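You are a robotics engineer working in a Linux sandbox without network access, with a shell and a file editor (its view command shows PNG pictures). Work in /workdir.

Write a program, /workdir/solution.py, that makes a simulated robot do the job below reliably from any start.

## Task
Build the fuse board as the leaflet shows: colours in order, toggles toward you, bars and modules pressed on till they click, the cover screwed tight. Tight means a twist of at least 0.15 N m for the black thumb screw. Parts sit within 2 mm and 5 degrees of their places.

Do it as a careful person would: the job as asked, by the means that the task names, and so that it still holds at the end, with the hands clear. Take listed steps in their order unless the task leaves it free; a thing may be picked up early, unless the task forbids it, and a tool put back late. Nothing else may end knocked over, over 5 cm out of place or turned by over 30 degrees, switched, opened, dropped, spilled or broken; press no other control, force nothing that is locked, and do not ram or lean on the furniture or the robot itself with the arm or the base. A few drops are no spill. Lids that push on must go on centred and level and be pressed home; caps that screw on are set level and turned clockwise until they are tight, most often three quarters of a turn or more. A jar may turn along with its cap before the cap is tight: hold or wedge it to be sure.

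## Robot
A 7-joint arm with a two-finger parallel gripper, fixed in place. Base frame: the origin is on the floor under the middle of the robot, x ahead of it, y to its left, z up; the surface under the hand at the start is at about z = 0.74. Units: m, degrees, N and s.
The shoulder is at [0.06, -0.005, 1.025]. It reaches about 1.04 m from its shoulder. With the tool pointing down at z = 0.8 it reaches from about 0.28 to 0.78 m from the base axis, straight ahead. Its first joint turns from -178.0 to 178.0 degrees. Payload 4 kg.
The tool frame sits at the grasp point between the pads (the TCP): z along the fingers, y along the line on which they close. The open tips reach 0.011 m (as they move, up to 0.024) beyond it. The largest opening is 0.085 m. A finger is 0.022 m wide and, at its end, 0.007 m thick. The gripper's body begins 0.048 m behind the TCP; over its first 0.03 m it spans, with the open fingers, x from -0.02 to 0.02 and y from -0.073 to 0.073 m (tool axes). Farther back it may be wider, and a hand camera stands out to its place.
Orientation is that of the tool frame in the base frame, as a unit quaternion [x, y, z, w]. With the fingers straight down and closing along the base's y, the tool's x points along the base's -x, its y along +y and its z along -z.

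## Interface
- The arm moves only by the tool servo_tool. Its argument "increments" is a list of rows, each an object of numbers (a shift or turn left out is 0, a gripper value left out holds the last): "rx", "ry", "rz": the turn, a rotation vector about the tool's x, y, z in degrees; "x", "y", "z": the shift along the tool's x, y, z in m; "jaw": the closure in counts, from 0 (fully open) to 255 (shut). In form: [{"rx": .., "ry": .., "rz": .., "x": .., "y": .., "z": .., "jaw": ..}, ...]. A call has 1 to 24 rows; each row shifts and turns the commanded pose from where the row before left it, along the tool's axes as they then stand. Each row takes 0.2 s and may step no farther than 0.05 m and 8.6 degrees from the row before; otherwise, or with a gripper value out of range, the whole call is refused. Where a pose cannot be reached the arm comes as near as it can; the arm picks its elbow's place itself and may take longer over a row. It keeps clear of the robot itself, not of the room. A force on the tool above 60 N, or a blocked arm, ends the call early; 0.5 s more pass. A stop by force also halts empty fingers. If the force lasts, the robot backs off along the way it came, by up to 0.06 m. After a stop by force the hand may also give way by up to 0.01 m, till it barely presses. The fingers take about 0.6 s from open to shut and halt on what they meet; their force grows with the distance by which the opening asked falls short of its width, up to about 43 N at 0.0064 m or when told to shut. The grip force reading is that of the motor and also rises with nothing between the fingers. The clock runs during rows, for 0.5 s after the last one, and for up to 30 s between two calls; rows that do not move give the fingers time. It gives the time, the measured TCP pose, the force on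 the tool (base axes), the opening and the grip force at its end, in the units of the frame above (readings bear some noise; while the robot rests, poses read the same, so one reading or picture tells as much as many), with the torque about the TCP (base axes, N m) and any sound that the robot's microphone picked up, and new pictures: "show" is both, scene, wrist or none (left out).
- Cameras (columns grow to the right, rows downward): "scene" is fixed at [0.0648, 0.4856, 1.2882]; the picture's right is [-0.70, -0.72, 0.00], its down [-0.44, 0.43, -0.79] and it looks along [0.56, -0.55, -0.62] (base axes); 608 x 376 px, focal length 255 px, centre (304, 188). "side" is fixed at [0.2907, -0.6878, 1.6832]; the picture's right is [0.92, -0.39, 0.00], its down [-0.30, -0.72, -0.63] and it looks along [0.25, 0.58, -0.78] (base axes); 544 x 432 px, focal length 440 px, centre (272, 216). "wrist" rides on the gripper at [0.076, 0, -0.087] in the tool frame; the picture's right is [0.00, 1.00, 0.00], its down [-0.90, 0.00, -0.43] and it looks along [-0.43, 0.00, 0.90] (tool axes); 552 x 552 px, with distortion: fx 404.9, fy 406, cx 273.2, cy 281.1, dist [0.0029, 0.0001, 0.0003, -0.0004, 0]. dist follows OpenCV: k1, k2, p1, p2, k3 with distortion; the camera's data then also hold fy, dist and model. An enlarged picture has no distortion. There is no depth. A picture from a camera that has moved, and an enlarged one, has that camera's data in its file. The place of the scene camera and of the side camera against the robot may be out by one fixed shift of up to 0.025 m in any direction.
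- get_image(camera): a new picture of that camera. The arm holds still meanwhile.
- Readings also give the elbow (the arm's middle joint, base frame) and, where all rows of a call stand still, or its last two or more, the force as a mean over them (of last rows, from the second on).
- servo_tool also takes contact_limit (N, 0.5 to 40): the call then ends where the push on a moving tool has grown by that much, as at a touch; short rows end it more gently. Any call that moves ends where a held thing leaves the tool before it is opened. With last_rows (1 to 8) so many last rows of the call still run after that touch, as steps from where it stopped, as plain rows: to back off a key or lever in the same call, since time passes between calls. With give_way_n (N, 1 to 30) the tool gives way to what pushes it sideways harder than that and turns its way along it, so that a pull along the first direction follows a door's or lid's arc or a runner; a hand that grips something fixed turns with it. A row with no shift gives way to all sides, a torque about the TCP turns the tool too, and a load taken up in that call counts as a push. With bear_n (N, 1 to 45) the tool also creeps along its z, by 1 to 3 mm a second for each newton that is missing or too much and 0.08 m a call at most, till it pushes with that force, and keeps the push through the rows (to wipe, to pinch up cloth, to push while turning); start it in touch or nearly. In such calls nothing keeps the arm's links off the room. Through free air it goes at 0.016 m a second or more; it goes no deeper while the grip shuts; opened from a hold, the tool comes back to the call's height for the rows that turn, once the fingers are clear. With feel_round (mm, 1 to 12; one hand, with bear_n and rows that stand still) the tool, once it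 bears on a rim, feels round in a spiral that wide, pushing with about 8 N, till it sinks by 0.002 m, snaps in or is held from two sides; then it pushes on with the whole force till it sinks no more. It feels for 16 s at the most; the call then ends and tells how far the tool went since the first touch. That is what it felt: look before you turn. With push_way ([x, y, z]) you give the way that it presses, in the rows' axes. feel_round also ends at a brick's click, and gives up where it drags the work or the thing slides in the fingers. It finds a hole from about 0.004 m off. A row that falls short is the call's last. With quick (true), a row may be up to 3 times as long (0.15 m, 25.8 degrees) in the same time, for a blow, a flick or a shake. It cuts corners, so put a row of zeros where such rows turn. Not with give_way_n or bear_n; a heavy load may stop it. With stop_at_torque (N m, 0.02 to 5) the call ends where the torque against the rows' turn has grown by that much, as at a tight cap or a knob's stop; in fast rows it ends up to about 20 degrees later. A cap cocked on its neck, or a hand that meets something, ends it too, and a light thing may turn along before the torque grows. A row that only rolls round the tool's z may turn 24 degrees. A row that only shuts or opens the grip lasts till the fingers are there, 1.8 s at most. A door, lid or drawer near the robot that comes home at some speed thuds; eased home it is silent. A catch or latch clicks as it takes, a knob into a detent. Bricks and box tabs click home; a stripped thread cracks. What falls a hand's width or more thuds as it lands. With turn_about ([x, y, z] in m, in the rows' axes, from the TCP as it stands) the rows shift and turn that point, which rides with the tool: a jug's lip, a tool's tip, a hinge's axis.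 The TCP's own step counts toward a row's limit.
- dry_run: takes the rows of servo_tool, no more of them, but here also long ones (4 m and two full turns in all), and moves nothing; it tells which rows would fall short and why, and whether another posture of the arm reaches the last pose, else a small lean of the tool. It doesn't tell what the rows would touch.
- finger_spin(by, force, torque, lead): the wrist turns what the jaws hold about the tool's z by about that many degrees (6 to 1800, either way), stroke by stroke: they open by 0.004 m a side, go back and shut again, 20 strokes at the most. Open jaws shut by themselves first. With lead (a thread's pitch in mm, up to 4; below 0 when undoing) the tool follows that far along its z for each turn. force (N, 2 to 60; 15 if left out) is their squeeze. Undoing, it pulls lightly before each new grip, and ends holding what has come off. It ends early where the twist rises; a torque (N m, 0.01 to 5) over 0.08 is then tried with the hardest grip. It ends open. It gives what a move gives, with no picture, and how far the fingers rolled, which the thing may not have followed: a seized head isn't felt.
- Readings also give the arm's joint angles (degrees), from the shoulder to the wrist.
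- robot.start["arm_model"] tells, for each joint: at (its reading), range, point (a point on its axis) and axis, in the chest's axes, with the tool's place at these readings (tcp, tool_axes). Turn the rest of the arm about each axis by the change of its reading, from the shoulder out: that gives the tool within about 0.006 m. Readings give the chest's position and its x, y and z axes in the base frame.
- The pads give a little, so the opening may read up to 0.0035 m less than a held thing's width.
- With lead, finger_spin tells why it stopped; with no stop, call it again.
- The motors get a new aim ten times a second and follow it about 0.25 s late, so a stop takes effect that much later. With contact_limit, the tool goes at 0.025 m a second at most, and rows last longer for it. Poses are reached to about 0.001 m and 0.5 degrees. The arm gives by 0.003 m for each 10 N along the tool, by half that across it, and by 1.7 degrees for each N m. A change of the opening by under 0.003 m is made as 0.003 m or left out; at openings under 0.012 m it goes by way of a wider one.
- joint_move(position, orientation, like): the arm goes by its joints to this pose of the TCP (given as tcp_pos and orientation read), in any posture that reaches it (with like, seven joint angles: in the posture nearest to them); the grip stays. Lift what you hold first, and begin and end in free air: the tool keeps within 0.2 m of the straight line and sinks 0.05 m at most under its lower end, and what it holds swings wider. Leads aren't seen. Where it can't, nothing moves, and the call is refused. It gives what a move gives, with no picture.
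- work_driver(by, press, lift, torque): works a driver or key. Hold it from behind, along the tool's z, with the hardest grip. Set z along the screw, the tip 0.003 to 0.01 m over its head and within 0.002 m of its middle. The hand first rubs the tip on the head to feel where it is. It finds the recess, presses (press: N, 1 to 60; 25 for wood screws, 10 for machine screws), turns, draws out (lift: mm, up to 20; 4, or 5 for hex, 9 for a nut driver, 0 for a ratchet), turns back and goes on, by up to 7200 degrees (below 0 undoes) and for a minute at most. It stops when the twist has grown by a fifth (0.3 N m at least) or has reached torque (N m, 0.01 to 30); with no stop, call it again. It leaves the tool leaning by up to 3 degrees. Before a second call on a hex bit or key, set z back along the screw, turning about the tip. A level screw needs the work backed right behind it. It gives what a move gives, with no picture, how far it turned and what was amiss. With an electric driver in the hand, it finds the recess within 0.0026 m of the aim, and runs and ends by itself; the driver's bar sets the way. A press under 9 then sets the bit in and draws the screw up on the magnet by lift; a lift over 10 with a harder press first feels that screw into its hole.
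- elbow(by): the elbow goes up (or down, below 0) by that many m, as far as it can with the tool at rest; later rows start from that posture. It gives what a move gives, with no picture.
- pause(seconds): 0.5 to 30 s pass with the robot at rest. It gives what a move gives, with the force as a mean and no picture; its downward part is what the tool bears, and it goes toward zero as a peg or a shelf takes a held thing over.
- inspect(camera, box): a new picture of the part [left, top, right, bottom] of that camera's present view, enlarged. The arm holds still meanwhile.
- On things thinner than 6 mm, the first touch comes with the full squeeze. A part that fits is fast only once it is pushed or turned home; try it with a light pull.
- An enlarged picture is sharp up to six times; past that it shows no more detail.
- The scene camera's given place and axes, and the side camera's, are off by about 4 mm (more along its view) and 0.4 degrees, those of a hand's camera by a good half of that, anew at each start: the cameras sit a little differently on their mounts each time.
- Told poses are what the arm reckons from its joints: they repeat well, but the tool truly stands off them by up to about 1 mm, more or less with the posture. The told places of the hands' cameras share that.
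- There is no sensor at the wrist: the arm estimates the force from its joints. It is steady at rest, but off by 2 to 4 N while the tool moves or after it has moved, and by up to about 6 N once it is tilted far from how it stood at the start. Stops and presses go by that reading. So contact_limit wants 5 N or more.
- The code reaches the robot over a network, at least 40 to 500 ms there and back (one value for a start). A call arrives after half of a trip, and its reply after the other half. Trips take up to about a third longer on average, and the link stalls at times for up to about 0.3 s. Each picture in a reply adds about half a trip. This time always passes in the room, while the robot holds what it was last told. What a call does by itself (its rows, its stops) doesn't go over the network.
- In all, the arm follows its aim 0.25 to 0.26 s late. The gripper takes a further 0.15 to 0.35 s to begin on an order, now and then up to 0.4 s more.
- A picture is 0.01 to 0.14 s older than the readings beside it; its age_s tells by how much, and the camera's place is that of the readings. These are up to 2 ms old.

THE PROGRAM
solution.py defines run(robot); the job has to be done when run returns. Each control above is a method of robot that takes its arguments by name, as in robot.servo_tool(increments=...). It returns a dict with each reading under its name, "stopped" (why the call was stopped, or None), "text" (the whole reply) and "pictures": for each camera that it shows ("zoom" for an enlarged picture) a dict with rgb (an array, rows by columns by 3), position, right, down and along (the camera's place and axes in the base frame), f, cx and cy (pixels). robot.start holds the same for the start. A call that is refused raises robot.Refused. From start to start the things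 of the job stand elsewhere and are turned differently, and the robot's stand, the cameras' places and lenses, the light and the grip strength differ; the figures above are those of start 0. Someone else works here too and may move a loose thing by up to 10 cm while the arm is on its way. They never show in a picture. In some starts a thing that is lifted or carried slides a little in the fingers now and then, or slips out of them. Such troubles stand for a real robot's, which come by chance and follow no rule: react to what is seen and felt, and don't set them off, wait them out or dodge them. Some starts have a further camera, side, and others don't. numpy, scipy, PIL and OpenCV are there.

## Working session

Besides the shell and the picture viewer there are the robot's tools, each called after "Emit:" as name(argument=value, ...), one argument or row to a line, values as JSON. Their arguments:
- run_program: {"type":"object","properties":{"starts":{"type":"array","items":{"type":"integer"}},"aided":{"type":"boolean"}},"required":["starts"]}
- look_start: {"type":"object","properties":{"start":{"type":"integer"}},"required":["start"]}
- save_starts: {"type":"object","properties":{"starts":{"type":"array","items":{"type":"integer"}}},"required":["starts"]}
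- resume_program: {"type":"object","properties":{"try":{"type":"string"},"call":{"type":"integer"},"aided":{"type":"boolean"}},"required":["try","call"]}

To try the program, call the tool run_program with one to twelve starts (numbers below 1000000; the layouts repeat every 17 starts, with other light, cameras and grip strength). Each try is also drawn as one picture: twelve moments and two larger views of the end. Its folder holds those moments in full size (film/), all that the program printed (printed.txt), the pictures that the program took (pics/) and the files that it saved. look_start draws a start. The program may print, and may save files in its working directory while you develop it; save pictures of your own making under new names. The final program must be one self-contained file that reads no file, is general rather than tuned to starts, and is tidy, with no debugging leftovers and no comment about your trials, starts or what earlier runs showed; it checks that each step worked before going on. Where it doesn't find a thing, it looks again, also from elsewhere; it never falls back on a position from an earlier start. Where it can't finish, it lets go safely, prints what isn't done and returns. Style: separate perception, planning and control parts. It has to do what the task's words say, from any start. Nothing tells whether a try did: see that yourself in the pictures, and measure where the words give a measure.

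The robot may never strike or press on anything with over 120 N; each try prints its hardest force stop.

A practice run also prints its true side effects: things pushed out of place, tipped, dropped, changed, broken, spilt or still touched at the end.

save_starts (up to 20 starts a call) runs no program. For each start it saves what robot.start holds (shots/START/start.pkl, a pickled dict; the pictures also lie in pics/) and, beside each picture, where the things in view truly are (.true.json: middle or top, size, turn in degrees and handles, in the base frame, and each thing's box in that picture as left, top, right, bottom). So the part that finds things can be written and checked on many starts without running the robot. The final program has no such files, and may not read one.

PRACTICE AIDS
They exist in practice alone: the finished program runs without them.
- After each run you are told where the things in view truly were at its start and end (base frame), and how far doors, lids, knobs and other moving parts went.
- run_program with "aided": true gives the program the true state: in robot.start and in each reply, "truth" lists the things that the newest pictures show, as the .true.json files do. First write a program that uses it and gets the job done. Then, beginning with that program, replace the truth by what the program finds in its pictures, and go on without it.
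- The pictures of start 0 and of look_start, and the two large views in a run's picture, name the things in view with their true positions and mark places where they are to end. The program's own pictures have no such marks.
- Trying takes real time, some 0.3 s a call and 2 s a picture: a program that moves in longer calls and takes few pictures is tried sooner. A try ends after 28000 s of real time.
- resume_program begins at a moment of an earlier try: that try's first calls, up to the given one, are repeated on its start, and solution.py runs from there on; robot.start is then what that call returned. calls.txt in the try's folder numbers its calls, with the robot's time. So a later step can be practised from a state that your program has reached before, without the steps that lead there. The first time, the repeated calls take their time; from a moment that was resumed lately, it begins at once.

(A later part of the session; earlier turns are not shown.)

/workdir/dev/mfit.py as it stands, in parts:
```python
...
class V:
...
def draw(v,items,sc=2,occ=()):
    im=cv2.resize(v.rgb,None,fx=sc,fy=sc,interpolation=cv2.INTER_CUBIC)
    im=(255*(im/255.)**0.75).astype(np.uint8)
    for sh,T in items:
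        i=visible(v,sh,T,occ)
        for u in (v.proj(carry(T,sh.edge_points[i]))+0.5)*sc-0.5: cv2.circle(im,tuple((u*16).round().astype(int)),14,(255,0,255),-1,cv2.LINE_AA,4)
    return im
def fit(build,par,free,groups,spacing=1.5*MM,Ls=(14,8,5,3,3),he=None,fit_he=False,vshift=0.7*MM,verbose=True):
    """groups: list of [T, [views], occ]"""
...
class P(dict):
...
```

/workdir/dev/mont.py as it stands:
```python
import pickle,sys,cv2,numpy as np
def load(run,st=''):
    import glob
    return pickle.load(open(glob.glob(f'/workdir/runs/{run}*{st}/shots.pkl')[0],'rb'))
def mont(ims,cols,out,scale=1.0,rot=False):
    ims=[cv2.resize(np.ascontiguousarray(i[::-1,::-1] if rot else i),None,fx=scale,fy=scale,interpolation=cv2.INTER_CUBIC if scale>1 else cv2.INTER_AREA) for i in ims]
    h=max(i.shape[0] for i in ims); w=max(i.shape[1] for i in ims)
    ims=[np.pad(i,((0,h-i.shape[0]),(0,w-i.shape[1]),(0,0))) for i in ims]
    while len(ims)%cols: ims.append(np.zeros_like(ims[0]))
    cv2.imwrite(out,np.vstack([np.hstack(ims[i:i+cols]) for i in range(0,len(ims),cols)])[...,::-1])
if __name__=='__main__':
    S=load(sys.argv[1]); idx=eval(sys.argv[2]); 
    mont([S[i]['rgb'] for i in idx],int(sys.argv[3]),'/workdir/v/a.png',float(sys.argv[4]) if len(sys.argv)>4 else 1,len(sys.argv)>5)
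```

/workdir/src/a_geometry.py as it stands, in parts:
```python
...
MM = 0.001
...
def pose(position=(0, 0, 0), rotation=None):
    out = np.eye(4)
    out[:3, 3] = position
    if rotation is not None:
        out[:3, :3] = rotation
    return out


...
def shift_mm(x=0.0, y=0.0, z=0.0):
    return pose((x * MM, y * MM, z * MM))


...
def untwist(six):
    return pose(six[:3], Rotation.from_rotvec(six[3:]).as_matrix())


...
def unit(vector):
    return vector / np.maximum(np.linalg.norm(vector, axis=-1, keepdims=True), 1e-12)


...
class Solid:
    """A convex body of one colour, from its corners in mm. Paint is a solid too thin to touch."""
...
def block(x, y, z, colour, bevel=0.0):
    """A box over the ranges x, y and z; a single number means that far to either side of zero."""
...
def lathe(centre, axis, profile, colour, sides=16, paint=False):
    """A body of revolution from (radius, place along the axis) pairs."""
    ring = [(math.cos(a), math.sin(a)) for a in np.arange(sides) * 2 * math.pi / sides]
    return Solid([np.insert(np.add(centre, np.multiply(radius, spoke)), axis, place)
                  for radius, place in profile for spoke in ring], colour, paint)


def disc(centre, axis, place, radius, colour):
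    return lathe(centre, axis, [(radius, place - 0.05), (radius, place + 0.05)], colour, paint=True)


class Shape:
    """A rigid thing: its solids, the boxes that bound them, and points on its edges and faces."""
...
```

View /workdir/v/a.png

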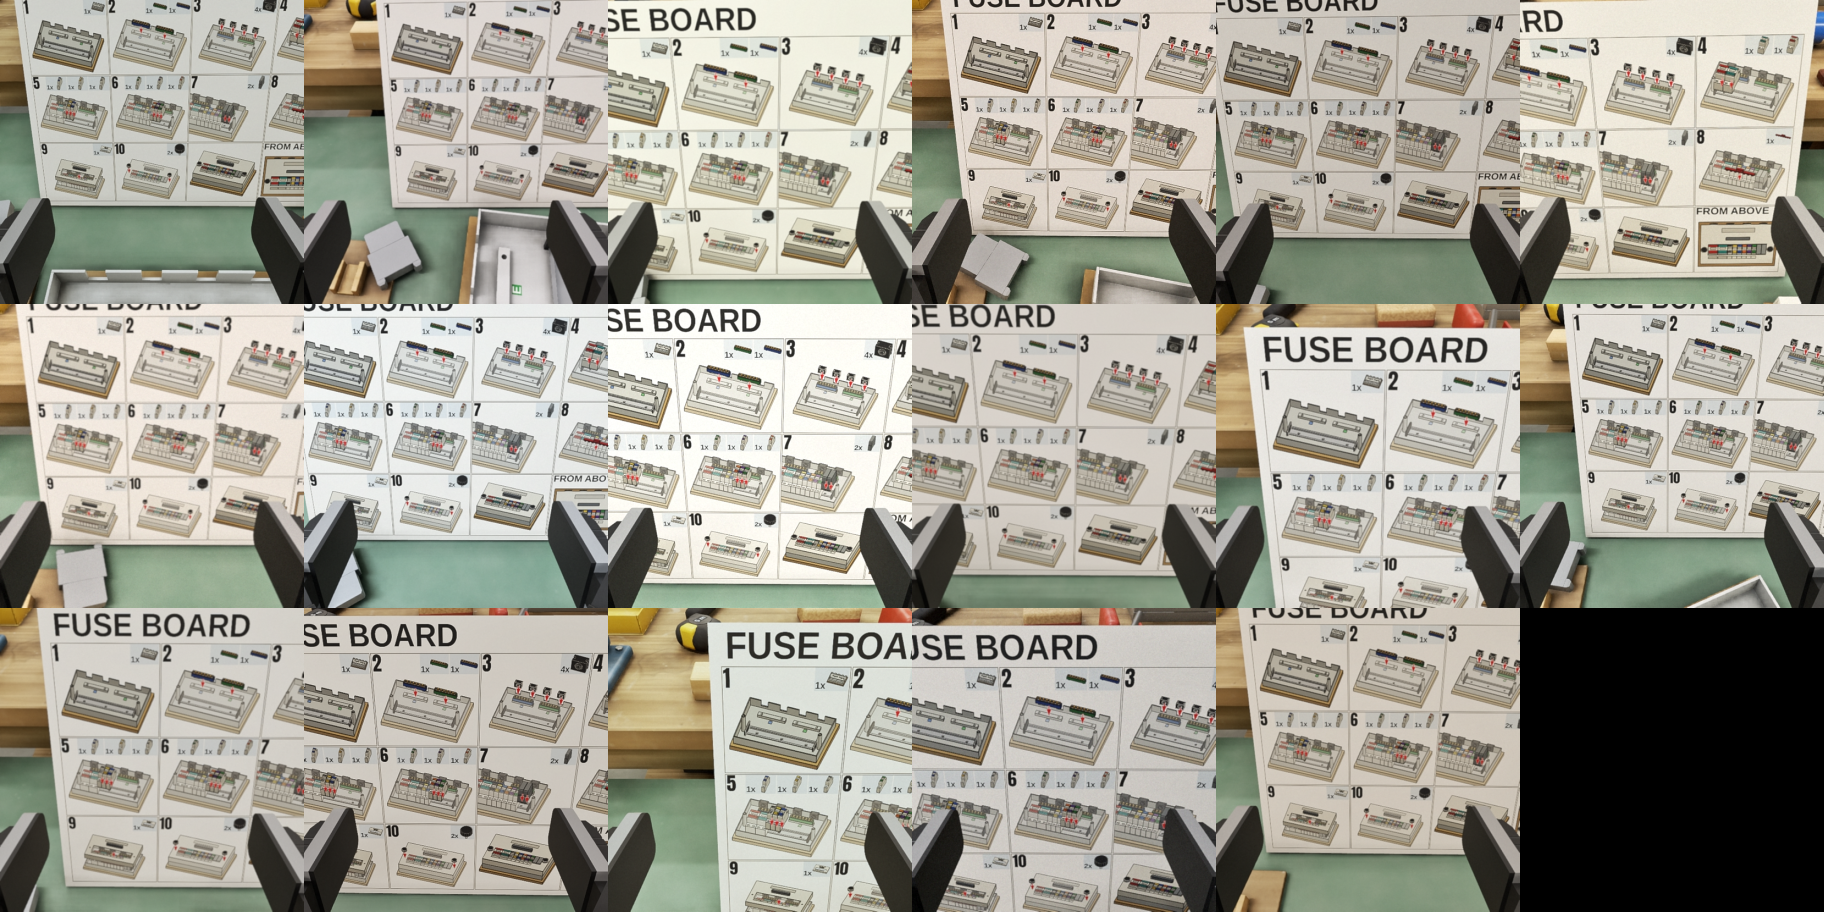

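```bash
cd /workdir && python - <<'EOF'
import sys; sys.path.insert(0,'dev')
from mont import *
sift=cv2.SIFT_create()
ref=load('0','start25')[11]['rgb']; k0,d0=sift.detectAndCompute(cv2.cvtColor(ref,cv2.COLOR_RGB2GRAY),None)
ims=[]
for st in range(17,34):
    im=load('0',f'start{st}')[11]['rgb']; k,d=sift.detectAndCompute(cv2.cvtColor(im,cv2.COLOR_RGB2GRAY),None)
    m=[a for a,b in cv2.BFMatcher().knnMatch(d,d0,k=2) if a.distance<0.7*b.distance]
    H,_=cv2.findHomography(np.float32([k[a.queryIdx].pt for a in m]),np.float32([k0[a.trainIdx].pt for a in m]),cv2.RANSAC,2)
    A=np.array([[3,0,-3*170],[0,3,-3*280],[0,0,1.]])
    w=cv2.warpPerspective(im,A@H,(300,180),flags=cv2.INTER_CUBIC).astype(float); w*=240/np.percentile(w.reshape(-1,3),92,axis=0)
    g=w.mean(2,keepdims=True); ims.append(np.clip(g+2*(w-g),0,255).astype(np.uint8))
mont(ims,6,'v/a.png',0.8)
S=load('0','start21'); S2=load('0','start32')
mont([p['rgb'] for p in S[1:6]]+[p['rgb'] for p in S[10:5:-1]],5,'v/b.png',0.7)
EOF
```

```text
(no output)
```

View /workdir/v/a.png

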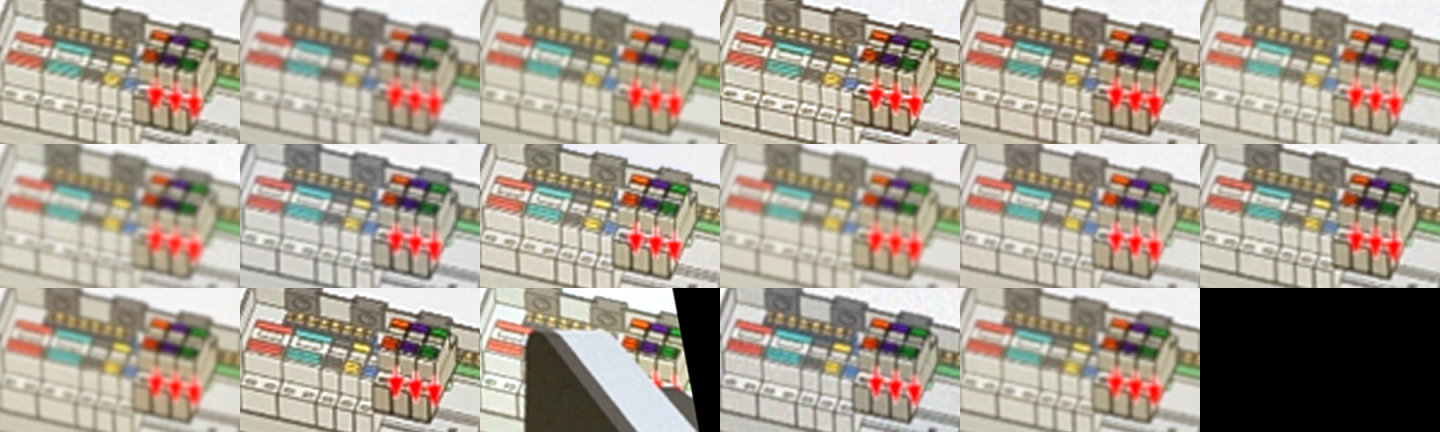

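View /workdir/v/b.png

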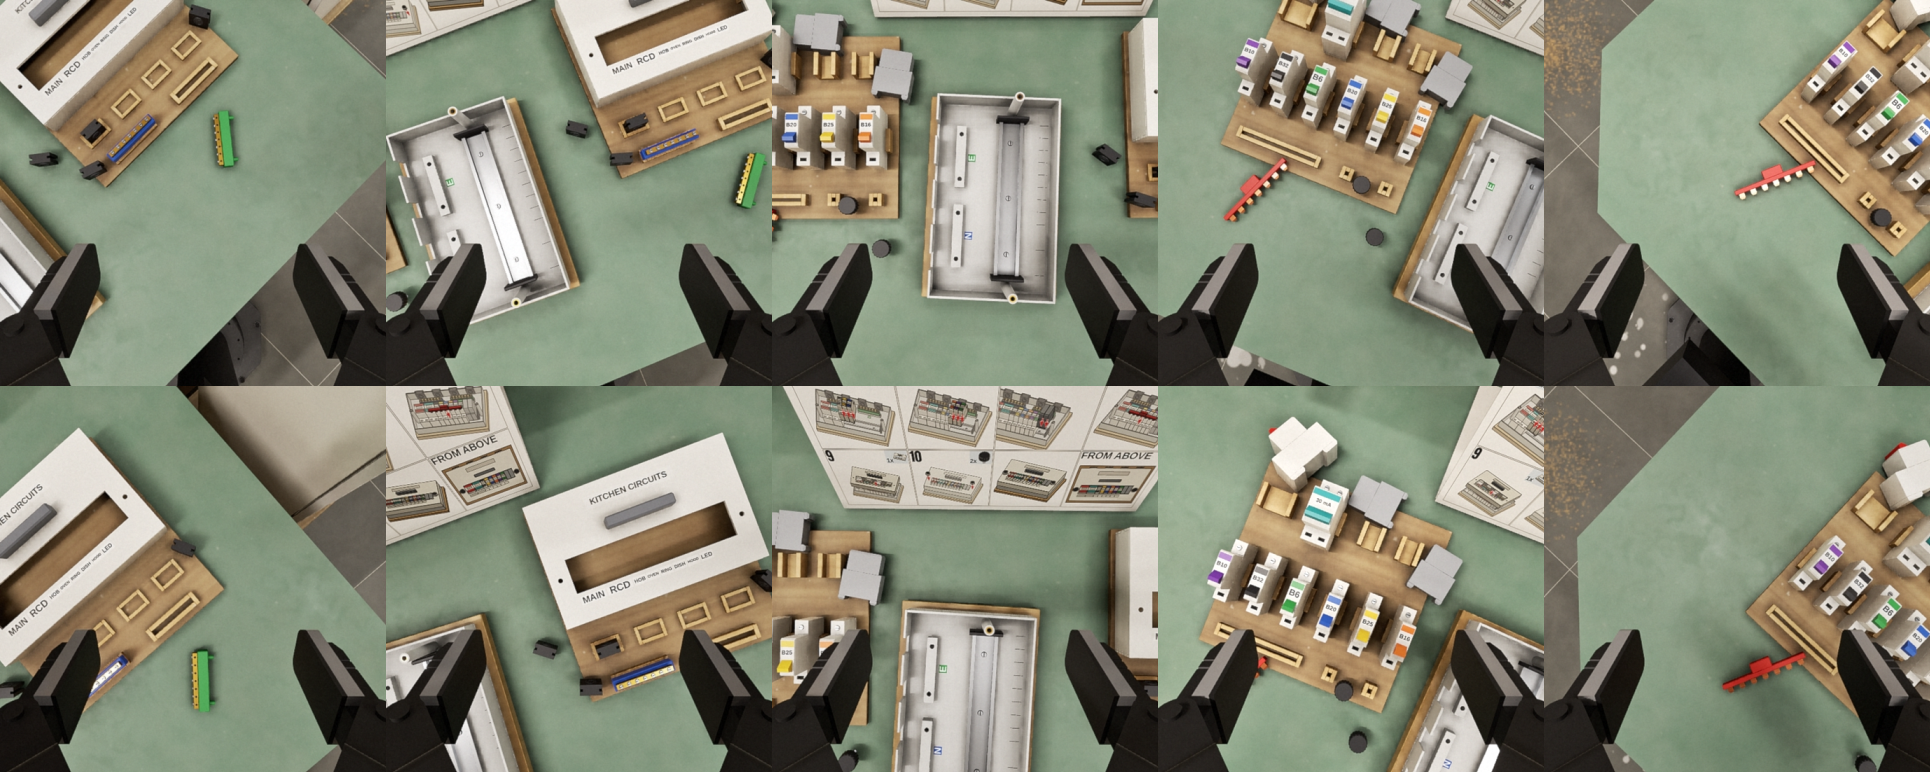

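```bash
cd /workdir && python - <<'EOF'
import sys; sys.path.insert(0,'dev')
from mont import *
np.set_printoptions(linewidth=200,precision=2,suppress=True)
for st in range(17,34):
    S=load('0',f'start{st}'); M=[]
    for p in S[1:]:
        im=p['rgb'][::3,::3].reshape(-1,3).astype(float); m=(im[:,1]>im[:,0]*1.08)&(im[:,1]>im[:,2]*1.02)&(im[:,1]<im[:,0]*1.6)
        M.append(np.median(im[m],0))
    M=np.array(M); im=S[11]['rgb'].reshape(-1,3); w=np.percentile(im,80,axis=0)
    f=S[12]['rgb'][20:120,200:350].astype(float); n=(f-cv2.GaussianBlur(f,(0,0),3)).std()
    print(st,M[:,1].astype(int),'mat',np.median(M/M[:,1:2],0),'+-',(M/M[:,1:2]).std(0).max().round(3),'white',w,(np.median(M,0)/np.median(M,0)[1])/(w/w[1]),'noise',n.round(1))
EOF
```

```text
17 [190 182 191 174 188 183 166 182 177 184 141 170] mat [0.85 1.   0.86] +- 0.01 white [204. 204. 198.] [0.84 1.   0.88] noise 1.1
18 [163 169 167 162 175 173 166 156 154 163 142 168] mat [0.87 1.   0.88] +- 0.011 white [216. 210. 205.] [0.85 1.   0.9 ] noise 0.9
19 [188 197 197 184 199 192 179 166 178 174 159 161] mat [0.84 1.   0.82] +- 0.011 white [241. 240. 226.] [0.84 1.   0.87] noise 0.9
20 [191 176 184 161 167 174 159 154 154 166 141 161] mat [0.89 1.   0.84] +- 0.01 white [226. 216. 206.] [0.86 1.   0.88] noise 2.1
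21 [157 155 150 156 172 155 161 139 144 150 134 141] mat [0.88 1.   0.84] +- 0.008 white [203. 196. 187.] [0.85 1.   0.88] noise 1.6
22 [189 188 174 179 184 188 171 167 190 182 154 169] mat [0.88 1.   0.83] +- 0.012 white [238. 232. 219.] [0.86 1.   0.88] noise 2.0
23 [194 217 184 181 171 166 159 180 177 189 170 184] mat [0.88 1.   0.85] +- 0.011 white [240. 230. 220.] [0.84 1.   0.89] noise 1.8
24 [190 174 177 166 172 177 165 152 168 182 170 174] mat [0.82 1.   0.91] +- 0.015 white [235. 238. 236.] [0.83 1.   0.92] noise 1.1
25 [176 190 188 185 186 190 177 157 182 188 179 178] mat [0.85 1.   0.87] +- 0.01 white [255. 254. 247.] [0.85 1.   0.89] noise 2.0
26 [187 173 166 173 178 165 179 154 169 171 139 179] mat [0.88 1.   0.85] +- 0.013 white [214. 208. 200.] [0.85 1.   0.89] noise 0.7
27 [167 175 158 160 161 145 155 154 155 164 145 163] mat [0.85 1.   0.86] +- 0.009 white [229. 227. 222.] [0.84 1.   0.88] noise 8.1
28 [177 168 166 171 177 166 158 153 156 176 149 162] mat [0.86 1.   0.87] +- 0.011 white [226. 222. 214.] [0.84 1.   0.9 ] noise 1.5
29 [178 191 168 177 172 166 166 165 154 165 141 169] mat [0.88 1.   0.86] +- 0.012 white [212. 208. 201.] [0.86 1.   0.89] noise 0.9
30 [167 165 158 163 170 158 146 139 130 156 127 125] mat [0.87 1.   0.85] +- 0.013 white [207. 201. 193.] [0.84 1.   0.88] noise 14.4
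31 [193 194 166 189 189 186 168 162 193 175 155 187] mat [0.87 1.   0.85] +- 0.017 white [220. 224. 217.] [0.88 1.   0.88] noise 5.2
32 [158 150 134 127 119 131 119 134 148 173  77 144] mat [0.82 1.   0.88] +- 0.025 white [207. 204. 199.] [0.81 1.   0.91] noise 12.4
33 [178 178 160 163 173 187 174 146 154 152 148 154] mat [0.88 1.   0.84] +- 0.012 white [209. 200. 188.] [0.85 1.   0.9 ] noise 1.1
```

```bash
cd /workdir && python dev/mont.py 005 "[0,1,2,3,5,6,20,21,22,23,24,25]" 4 0.85
```

```text
(no output)
```

View /workdir/v/a.png

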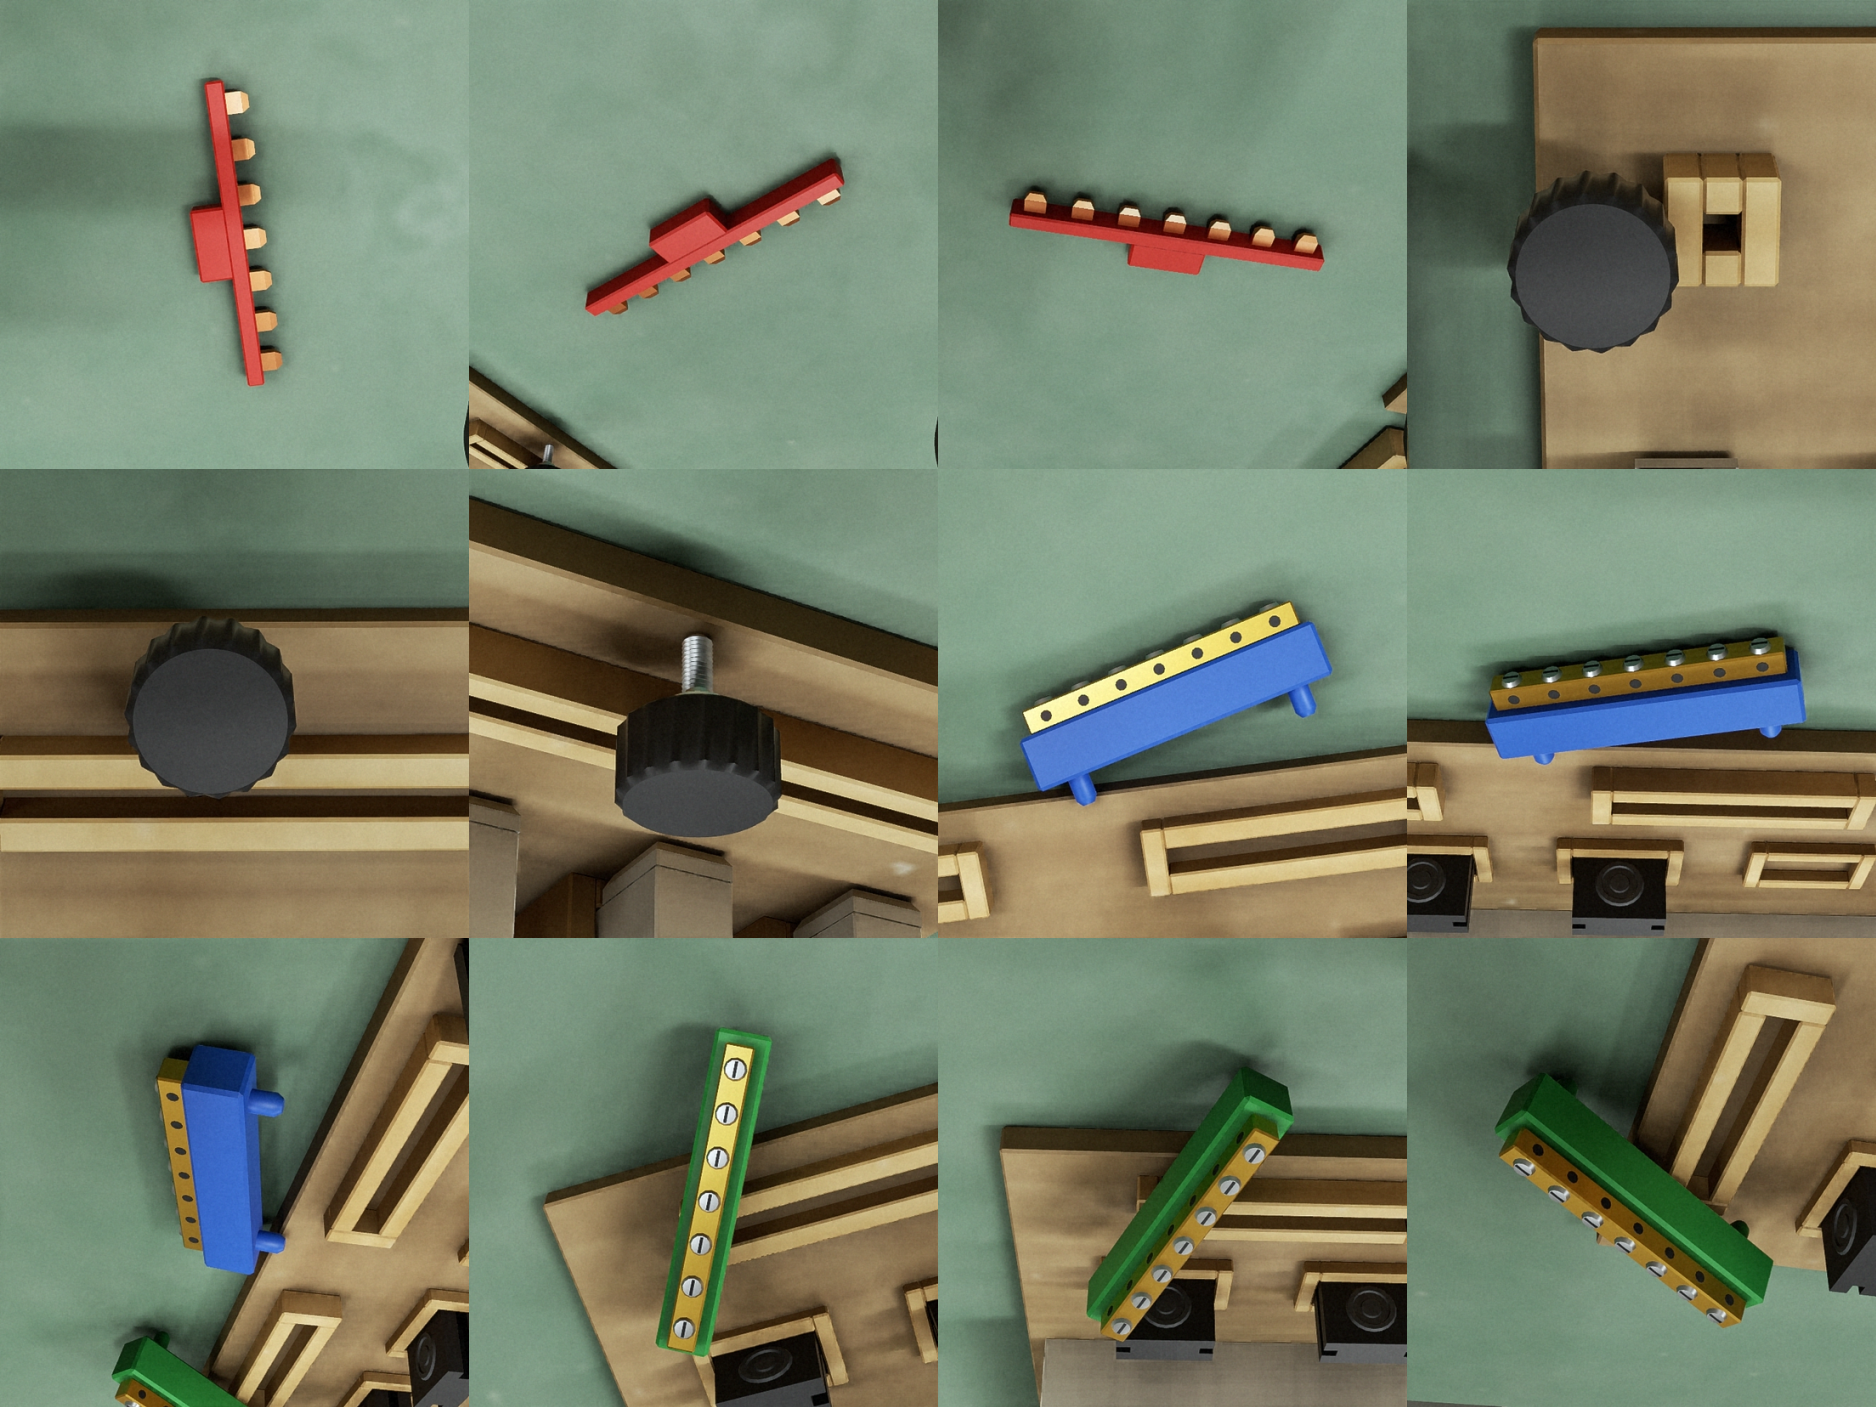

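```bash
cd /workdir/dev && cat > m_rest.py <<'EOF'
from mfit import *
he=np.load('he0.npy')
def views(S,idx,he=he):
    vs=[V(S[i]) for i in idx]
    for v in vs: v.frame=v.told@untwist(he)
    return vs
def ray(v,uv): return v.frame[:3,3],unit(v.frame[:3,:3]@np.r_[(np.array(uv)-v.c)/v.f,1])
def pl(v,uv,z): o,d=ray(v,uv); return o+d*(z-o[2])/d[2]
def tri(*a):
    A=np.zeros((3,3));b=np.zeros(3)
    for v,uv in a: o,d=ray(v,uv); M=np.eye(3)-np.outer(d,d);A+=M;b+=M@o
    return np.linalg.solve(A,b)
def m(x,y,sc=0.85): T=round(552*sc); return ((x%T)/sc,(y%T)/sc)
def frame(o,x,z): x=unit(x); z=unit(z-x*(x@z)); return pose(o,np.c_[x,np.cross(z,x),z])
def comb(p):
    p=P(p); S=[block(p.L,p.w,(0,p.h),'red',0.5),block(p.tl,p.tw,(p.h-1,p.th),'red',0.8)]
    for k in range(-3,4): S.append(Solid([(k*p.pitch+sx*a,sy*b,z) for a,b,z in ((p.a,p.b,0),(p.a,p.b,-p.z1),(p.a2,p.b2,-p.z2)) for sx in (-1,1) for sy in (-1,1)],'copper'))
    return S
def bar(p):
    p=P(p); S=[block(p.L,p.w,(0,p.h),'blue',p.bv),block(p.bl,p.bw,(p.h-1,p.bh),'brass')]
    for s in (-1,1): S.append(lathe((s*p.px,0),2,[(p.pr,0),(p.pr,-p.p1),(p.pr2,-p.p2)],'blue',12))
    for k in range(-3,4):
        S.append(lathe((k*p.sp,0),2,[(p.sr,p.bh),(p.sr,p.sh)],'grey',12))
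        for s in (-1,1): S.append(disc((k*p.sp,p.hz),1,s*p.bw,p.hr,'black'))
    return S
def screw(p):
    p=P(p); return [lathe((0,0),2,[(p.r0,0),(p.r,p.z1),(p.r,p.z2),(p.r2,p.h)],'black',36),lathe((0,0),2,[(p.s,0),(p.s,-p.l)],'grey',12)]
if __name__=='__main__':
    S=load('005'); ims=[]
    vs=views(S,[0,1,2]); a,b,t=[pl(vs[0],m(*q),0.75) for q in ((221,78),(263,383),(196,245))]
    g=[[frame((a+b)/2-Z*0.005,a-b,t-a),vs]]
    par=dict(L=63,w=5,h=6,tl=15,tw=5,th=18,pitch=18,a=4,b=1.5,z1=5,a2=2.3,b2=0.6,z2=9)
    par,_=fit(comb,par,list(par),g,1*MM,he=he,vshift=0.3*MM,Ls=(12,8,8,8,5,3,3)); ims+=[draw(v,[(Shape(comb(par),1.5*MM),g[0][0])],1) for v in vs]
    vs=views(S,[20,21,22]); a,b,t=[pl(vs[0],m(*q),0.754) for q in ((1039,790),(1332,672),(1160,660))]
    g=[[frame((a+b)/2-Z*0.007,a-b,t-a),vs]]
    v2=views(S,[23,24,25]); a=tri((v2[0],m(735,1068)),(v2[1],m(1254,1154)),(v2[2],m(1522,1166))); b=tri((v2[0],m(684,1328)),(v2[1],m(1122,1327)),(v2[2],m(1718,1317)))
    T=frame((a+b)/2,a-b,Z)@shift_mm(z=-23); g.append([T,v2])
    par=dict(L=44,w=7,h=15,bv=1,bl=41,bw=4,bh=22,px=32,pr=3,p1=6,pr2=1.8,p2=8.5,sp=11.5,sr=2.8,sh=23.5,hz=18.5,hr=1.6)
    par,_=fit(bar,par,list(par),g,1*MM,he=he,vshift=0.3*MM,Ls=(14,12,8,8,8,5,3,3)); ims+=[draw(v,[(Shape(bar(par),1.5*MM),gg[0])],1) for gg in g for v in gg[1]]
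    v1=views(S,[3,4]); v2=views(S,[5,6])
    g=[[pose(pl(v1[0],m(1593,275),0.781)-Z*0.012),v1],[pose(pl(v2[0],m(209,721),0.781)-Z*0.012),v2]]
    par=dict(r0=12,r=13,z1=1,z2=11,r2=12,h=12,s=2.5,l=20)
    par,_=fit(screw,par,list(par),g,1*MM,he=he,vshift=0.3*MM,Ls=(14,12,8,8,8,5,3,3)); ims+=[draw(v,[(Shape(screw(par),1.5*MM),gg[0])],1) for gg in g for v in gg[1]][1:]
    mont(ims,4,'/workdir/v/a.png',0.8)
EOF
python m_rest.py
```

```text
med res 0.08 n 1680 he [ 2.22 -2.47  3.03] [-0.01  0.03  0.05] vs [0.06 0.05 0.04]
{'L': 62.8, 'w': 4.74, 'h': 7.0, 'tl': 14.94, 'tw': 4.75, 'th': 19.93, 'pitch': 17.99, 'a': 4.08, 'b': 1.62, 'z1': 5.81, 'a2': 2.47, 'b2': -0.57, 'z2': 8.53}
 pose [392.33 183.54 745.12] [-172.26   -0.02  -90.27]
med res 0.2 n 2875 he [ 2.22 -2.47  3.03] [-0.01  0.03  0.05] vs [0.18 0.12 0.08]
{'L': 42.86, 'w': 7.0, 'h': 17.06, 'bv': 1.88, 'bl': 41.09, 'bw': 3.63, 'bh': 22.34, 'px': 32.13, 'pr': 2.92, 'p1': 5.57, 'pr2': 1.02, 'p2': 8.0, 'sp': 11.0, 'sr': 2.37, 'sh': 24.08, 'hz': 18.5, 'hr': 1.6}
 pose [ 527.83 -339.82  745.13] [-77.66  -0.11  86.2 ]
 pose [ 540.25 -471.    755.84] [148.49  15.58  -8.15]
med res 0.46 n 459 he [ 2.22 -2.47  3.03] [-0.01  0.03  0.05] vs [0.01 0.02 0.01]
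{'r0': 12.45, 'r': 12.57, 'z1': -0.78, 'z2': 10.91, 'r2': 11.19, 'h': 12.01, 's': 2.42, 'l': 17.21}
 pose [569.7  108.58 767.19] [-4.43  1.47  0.07]
 pose [546.52 273.75 767.47] [-4.23  1.09 -0.18]
```

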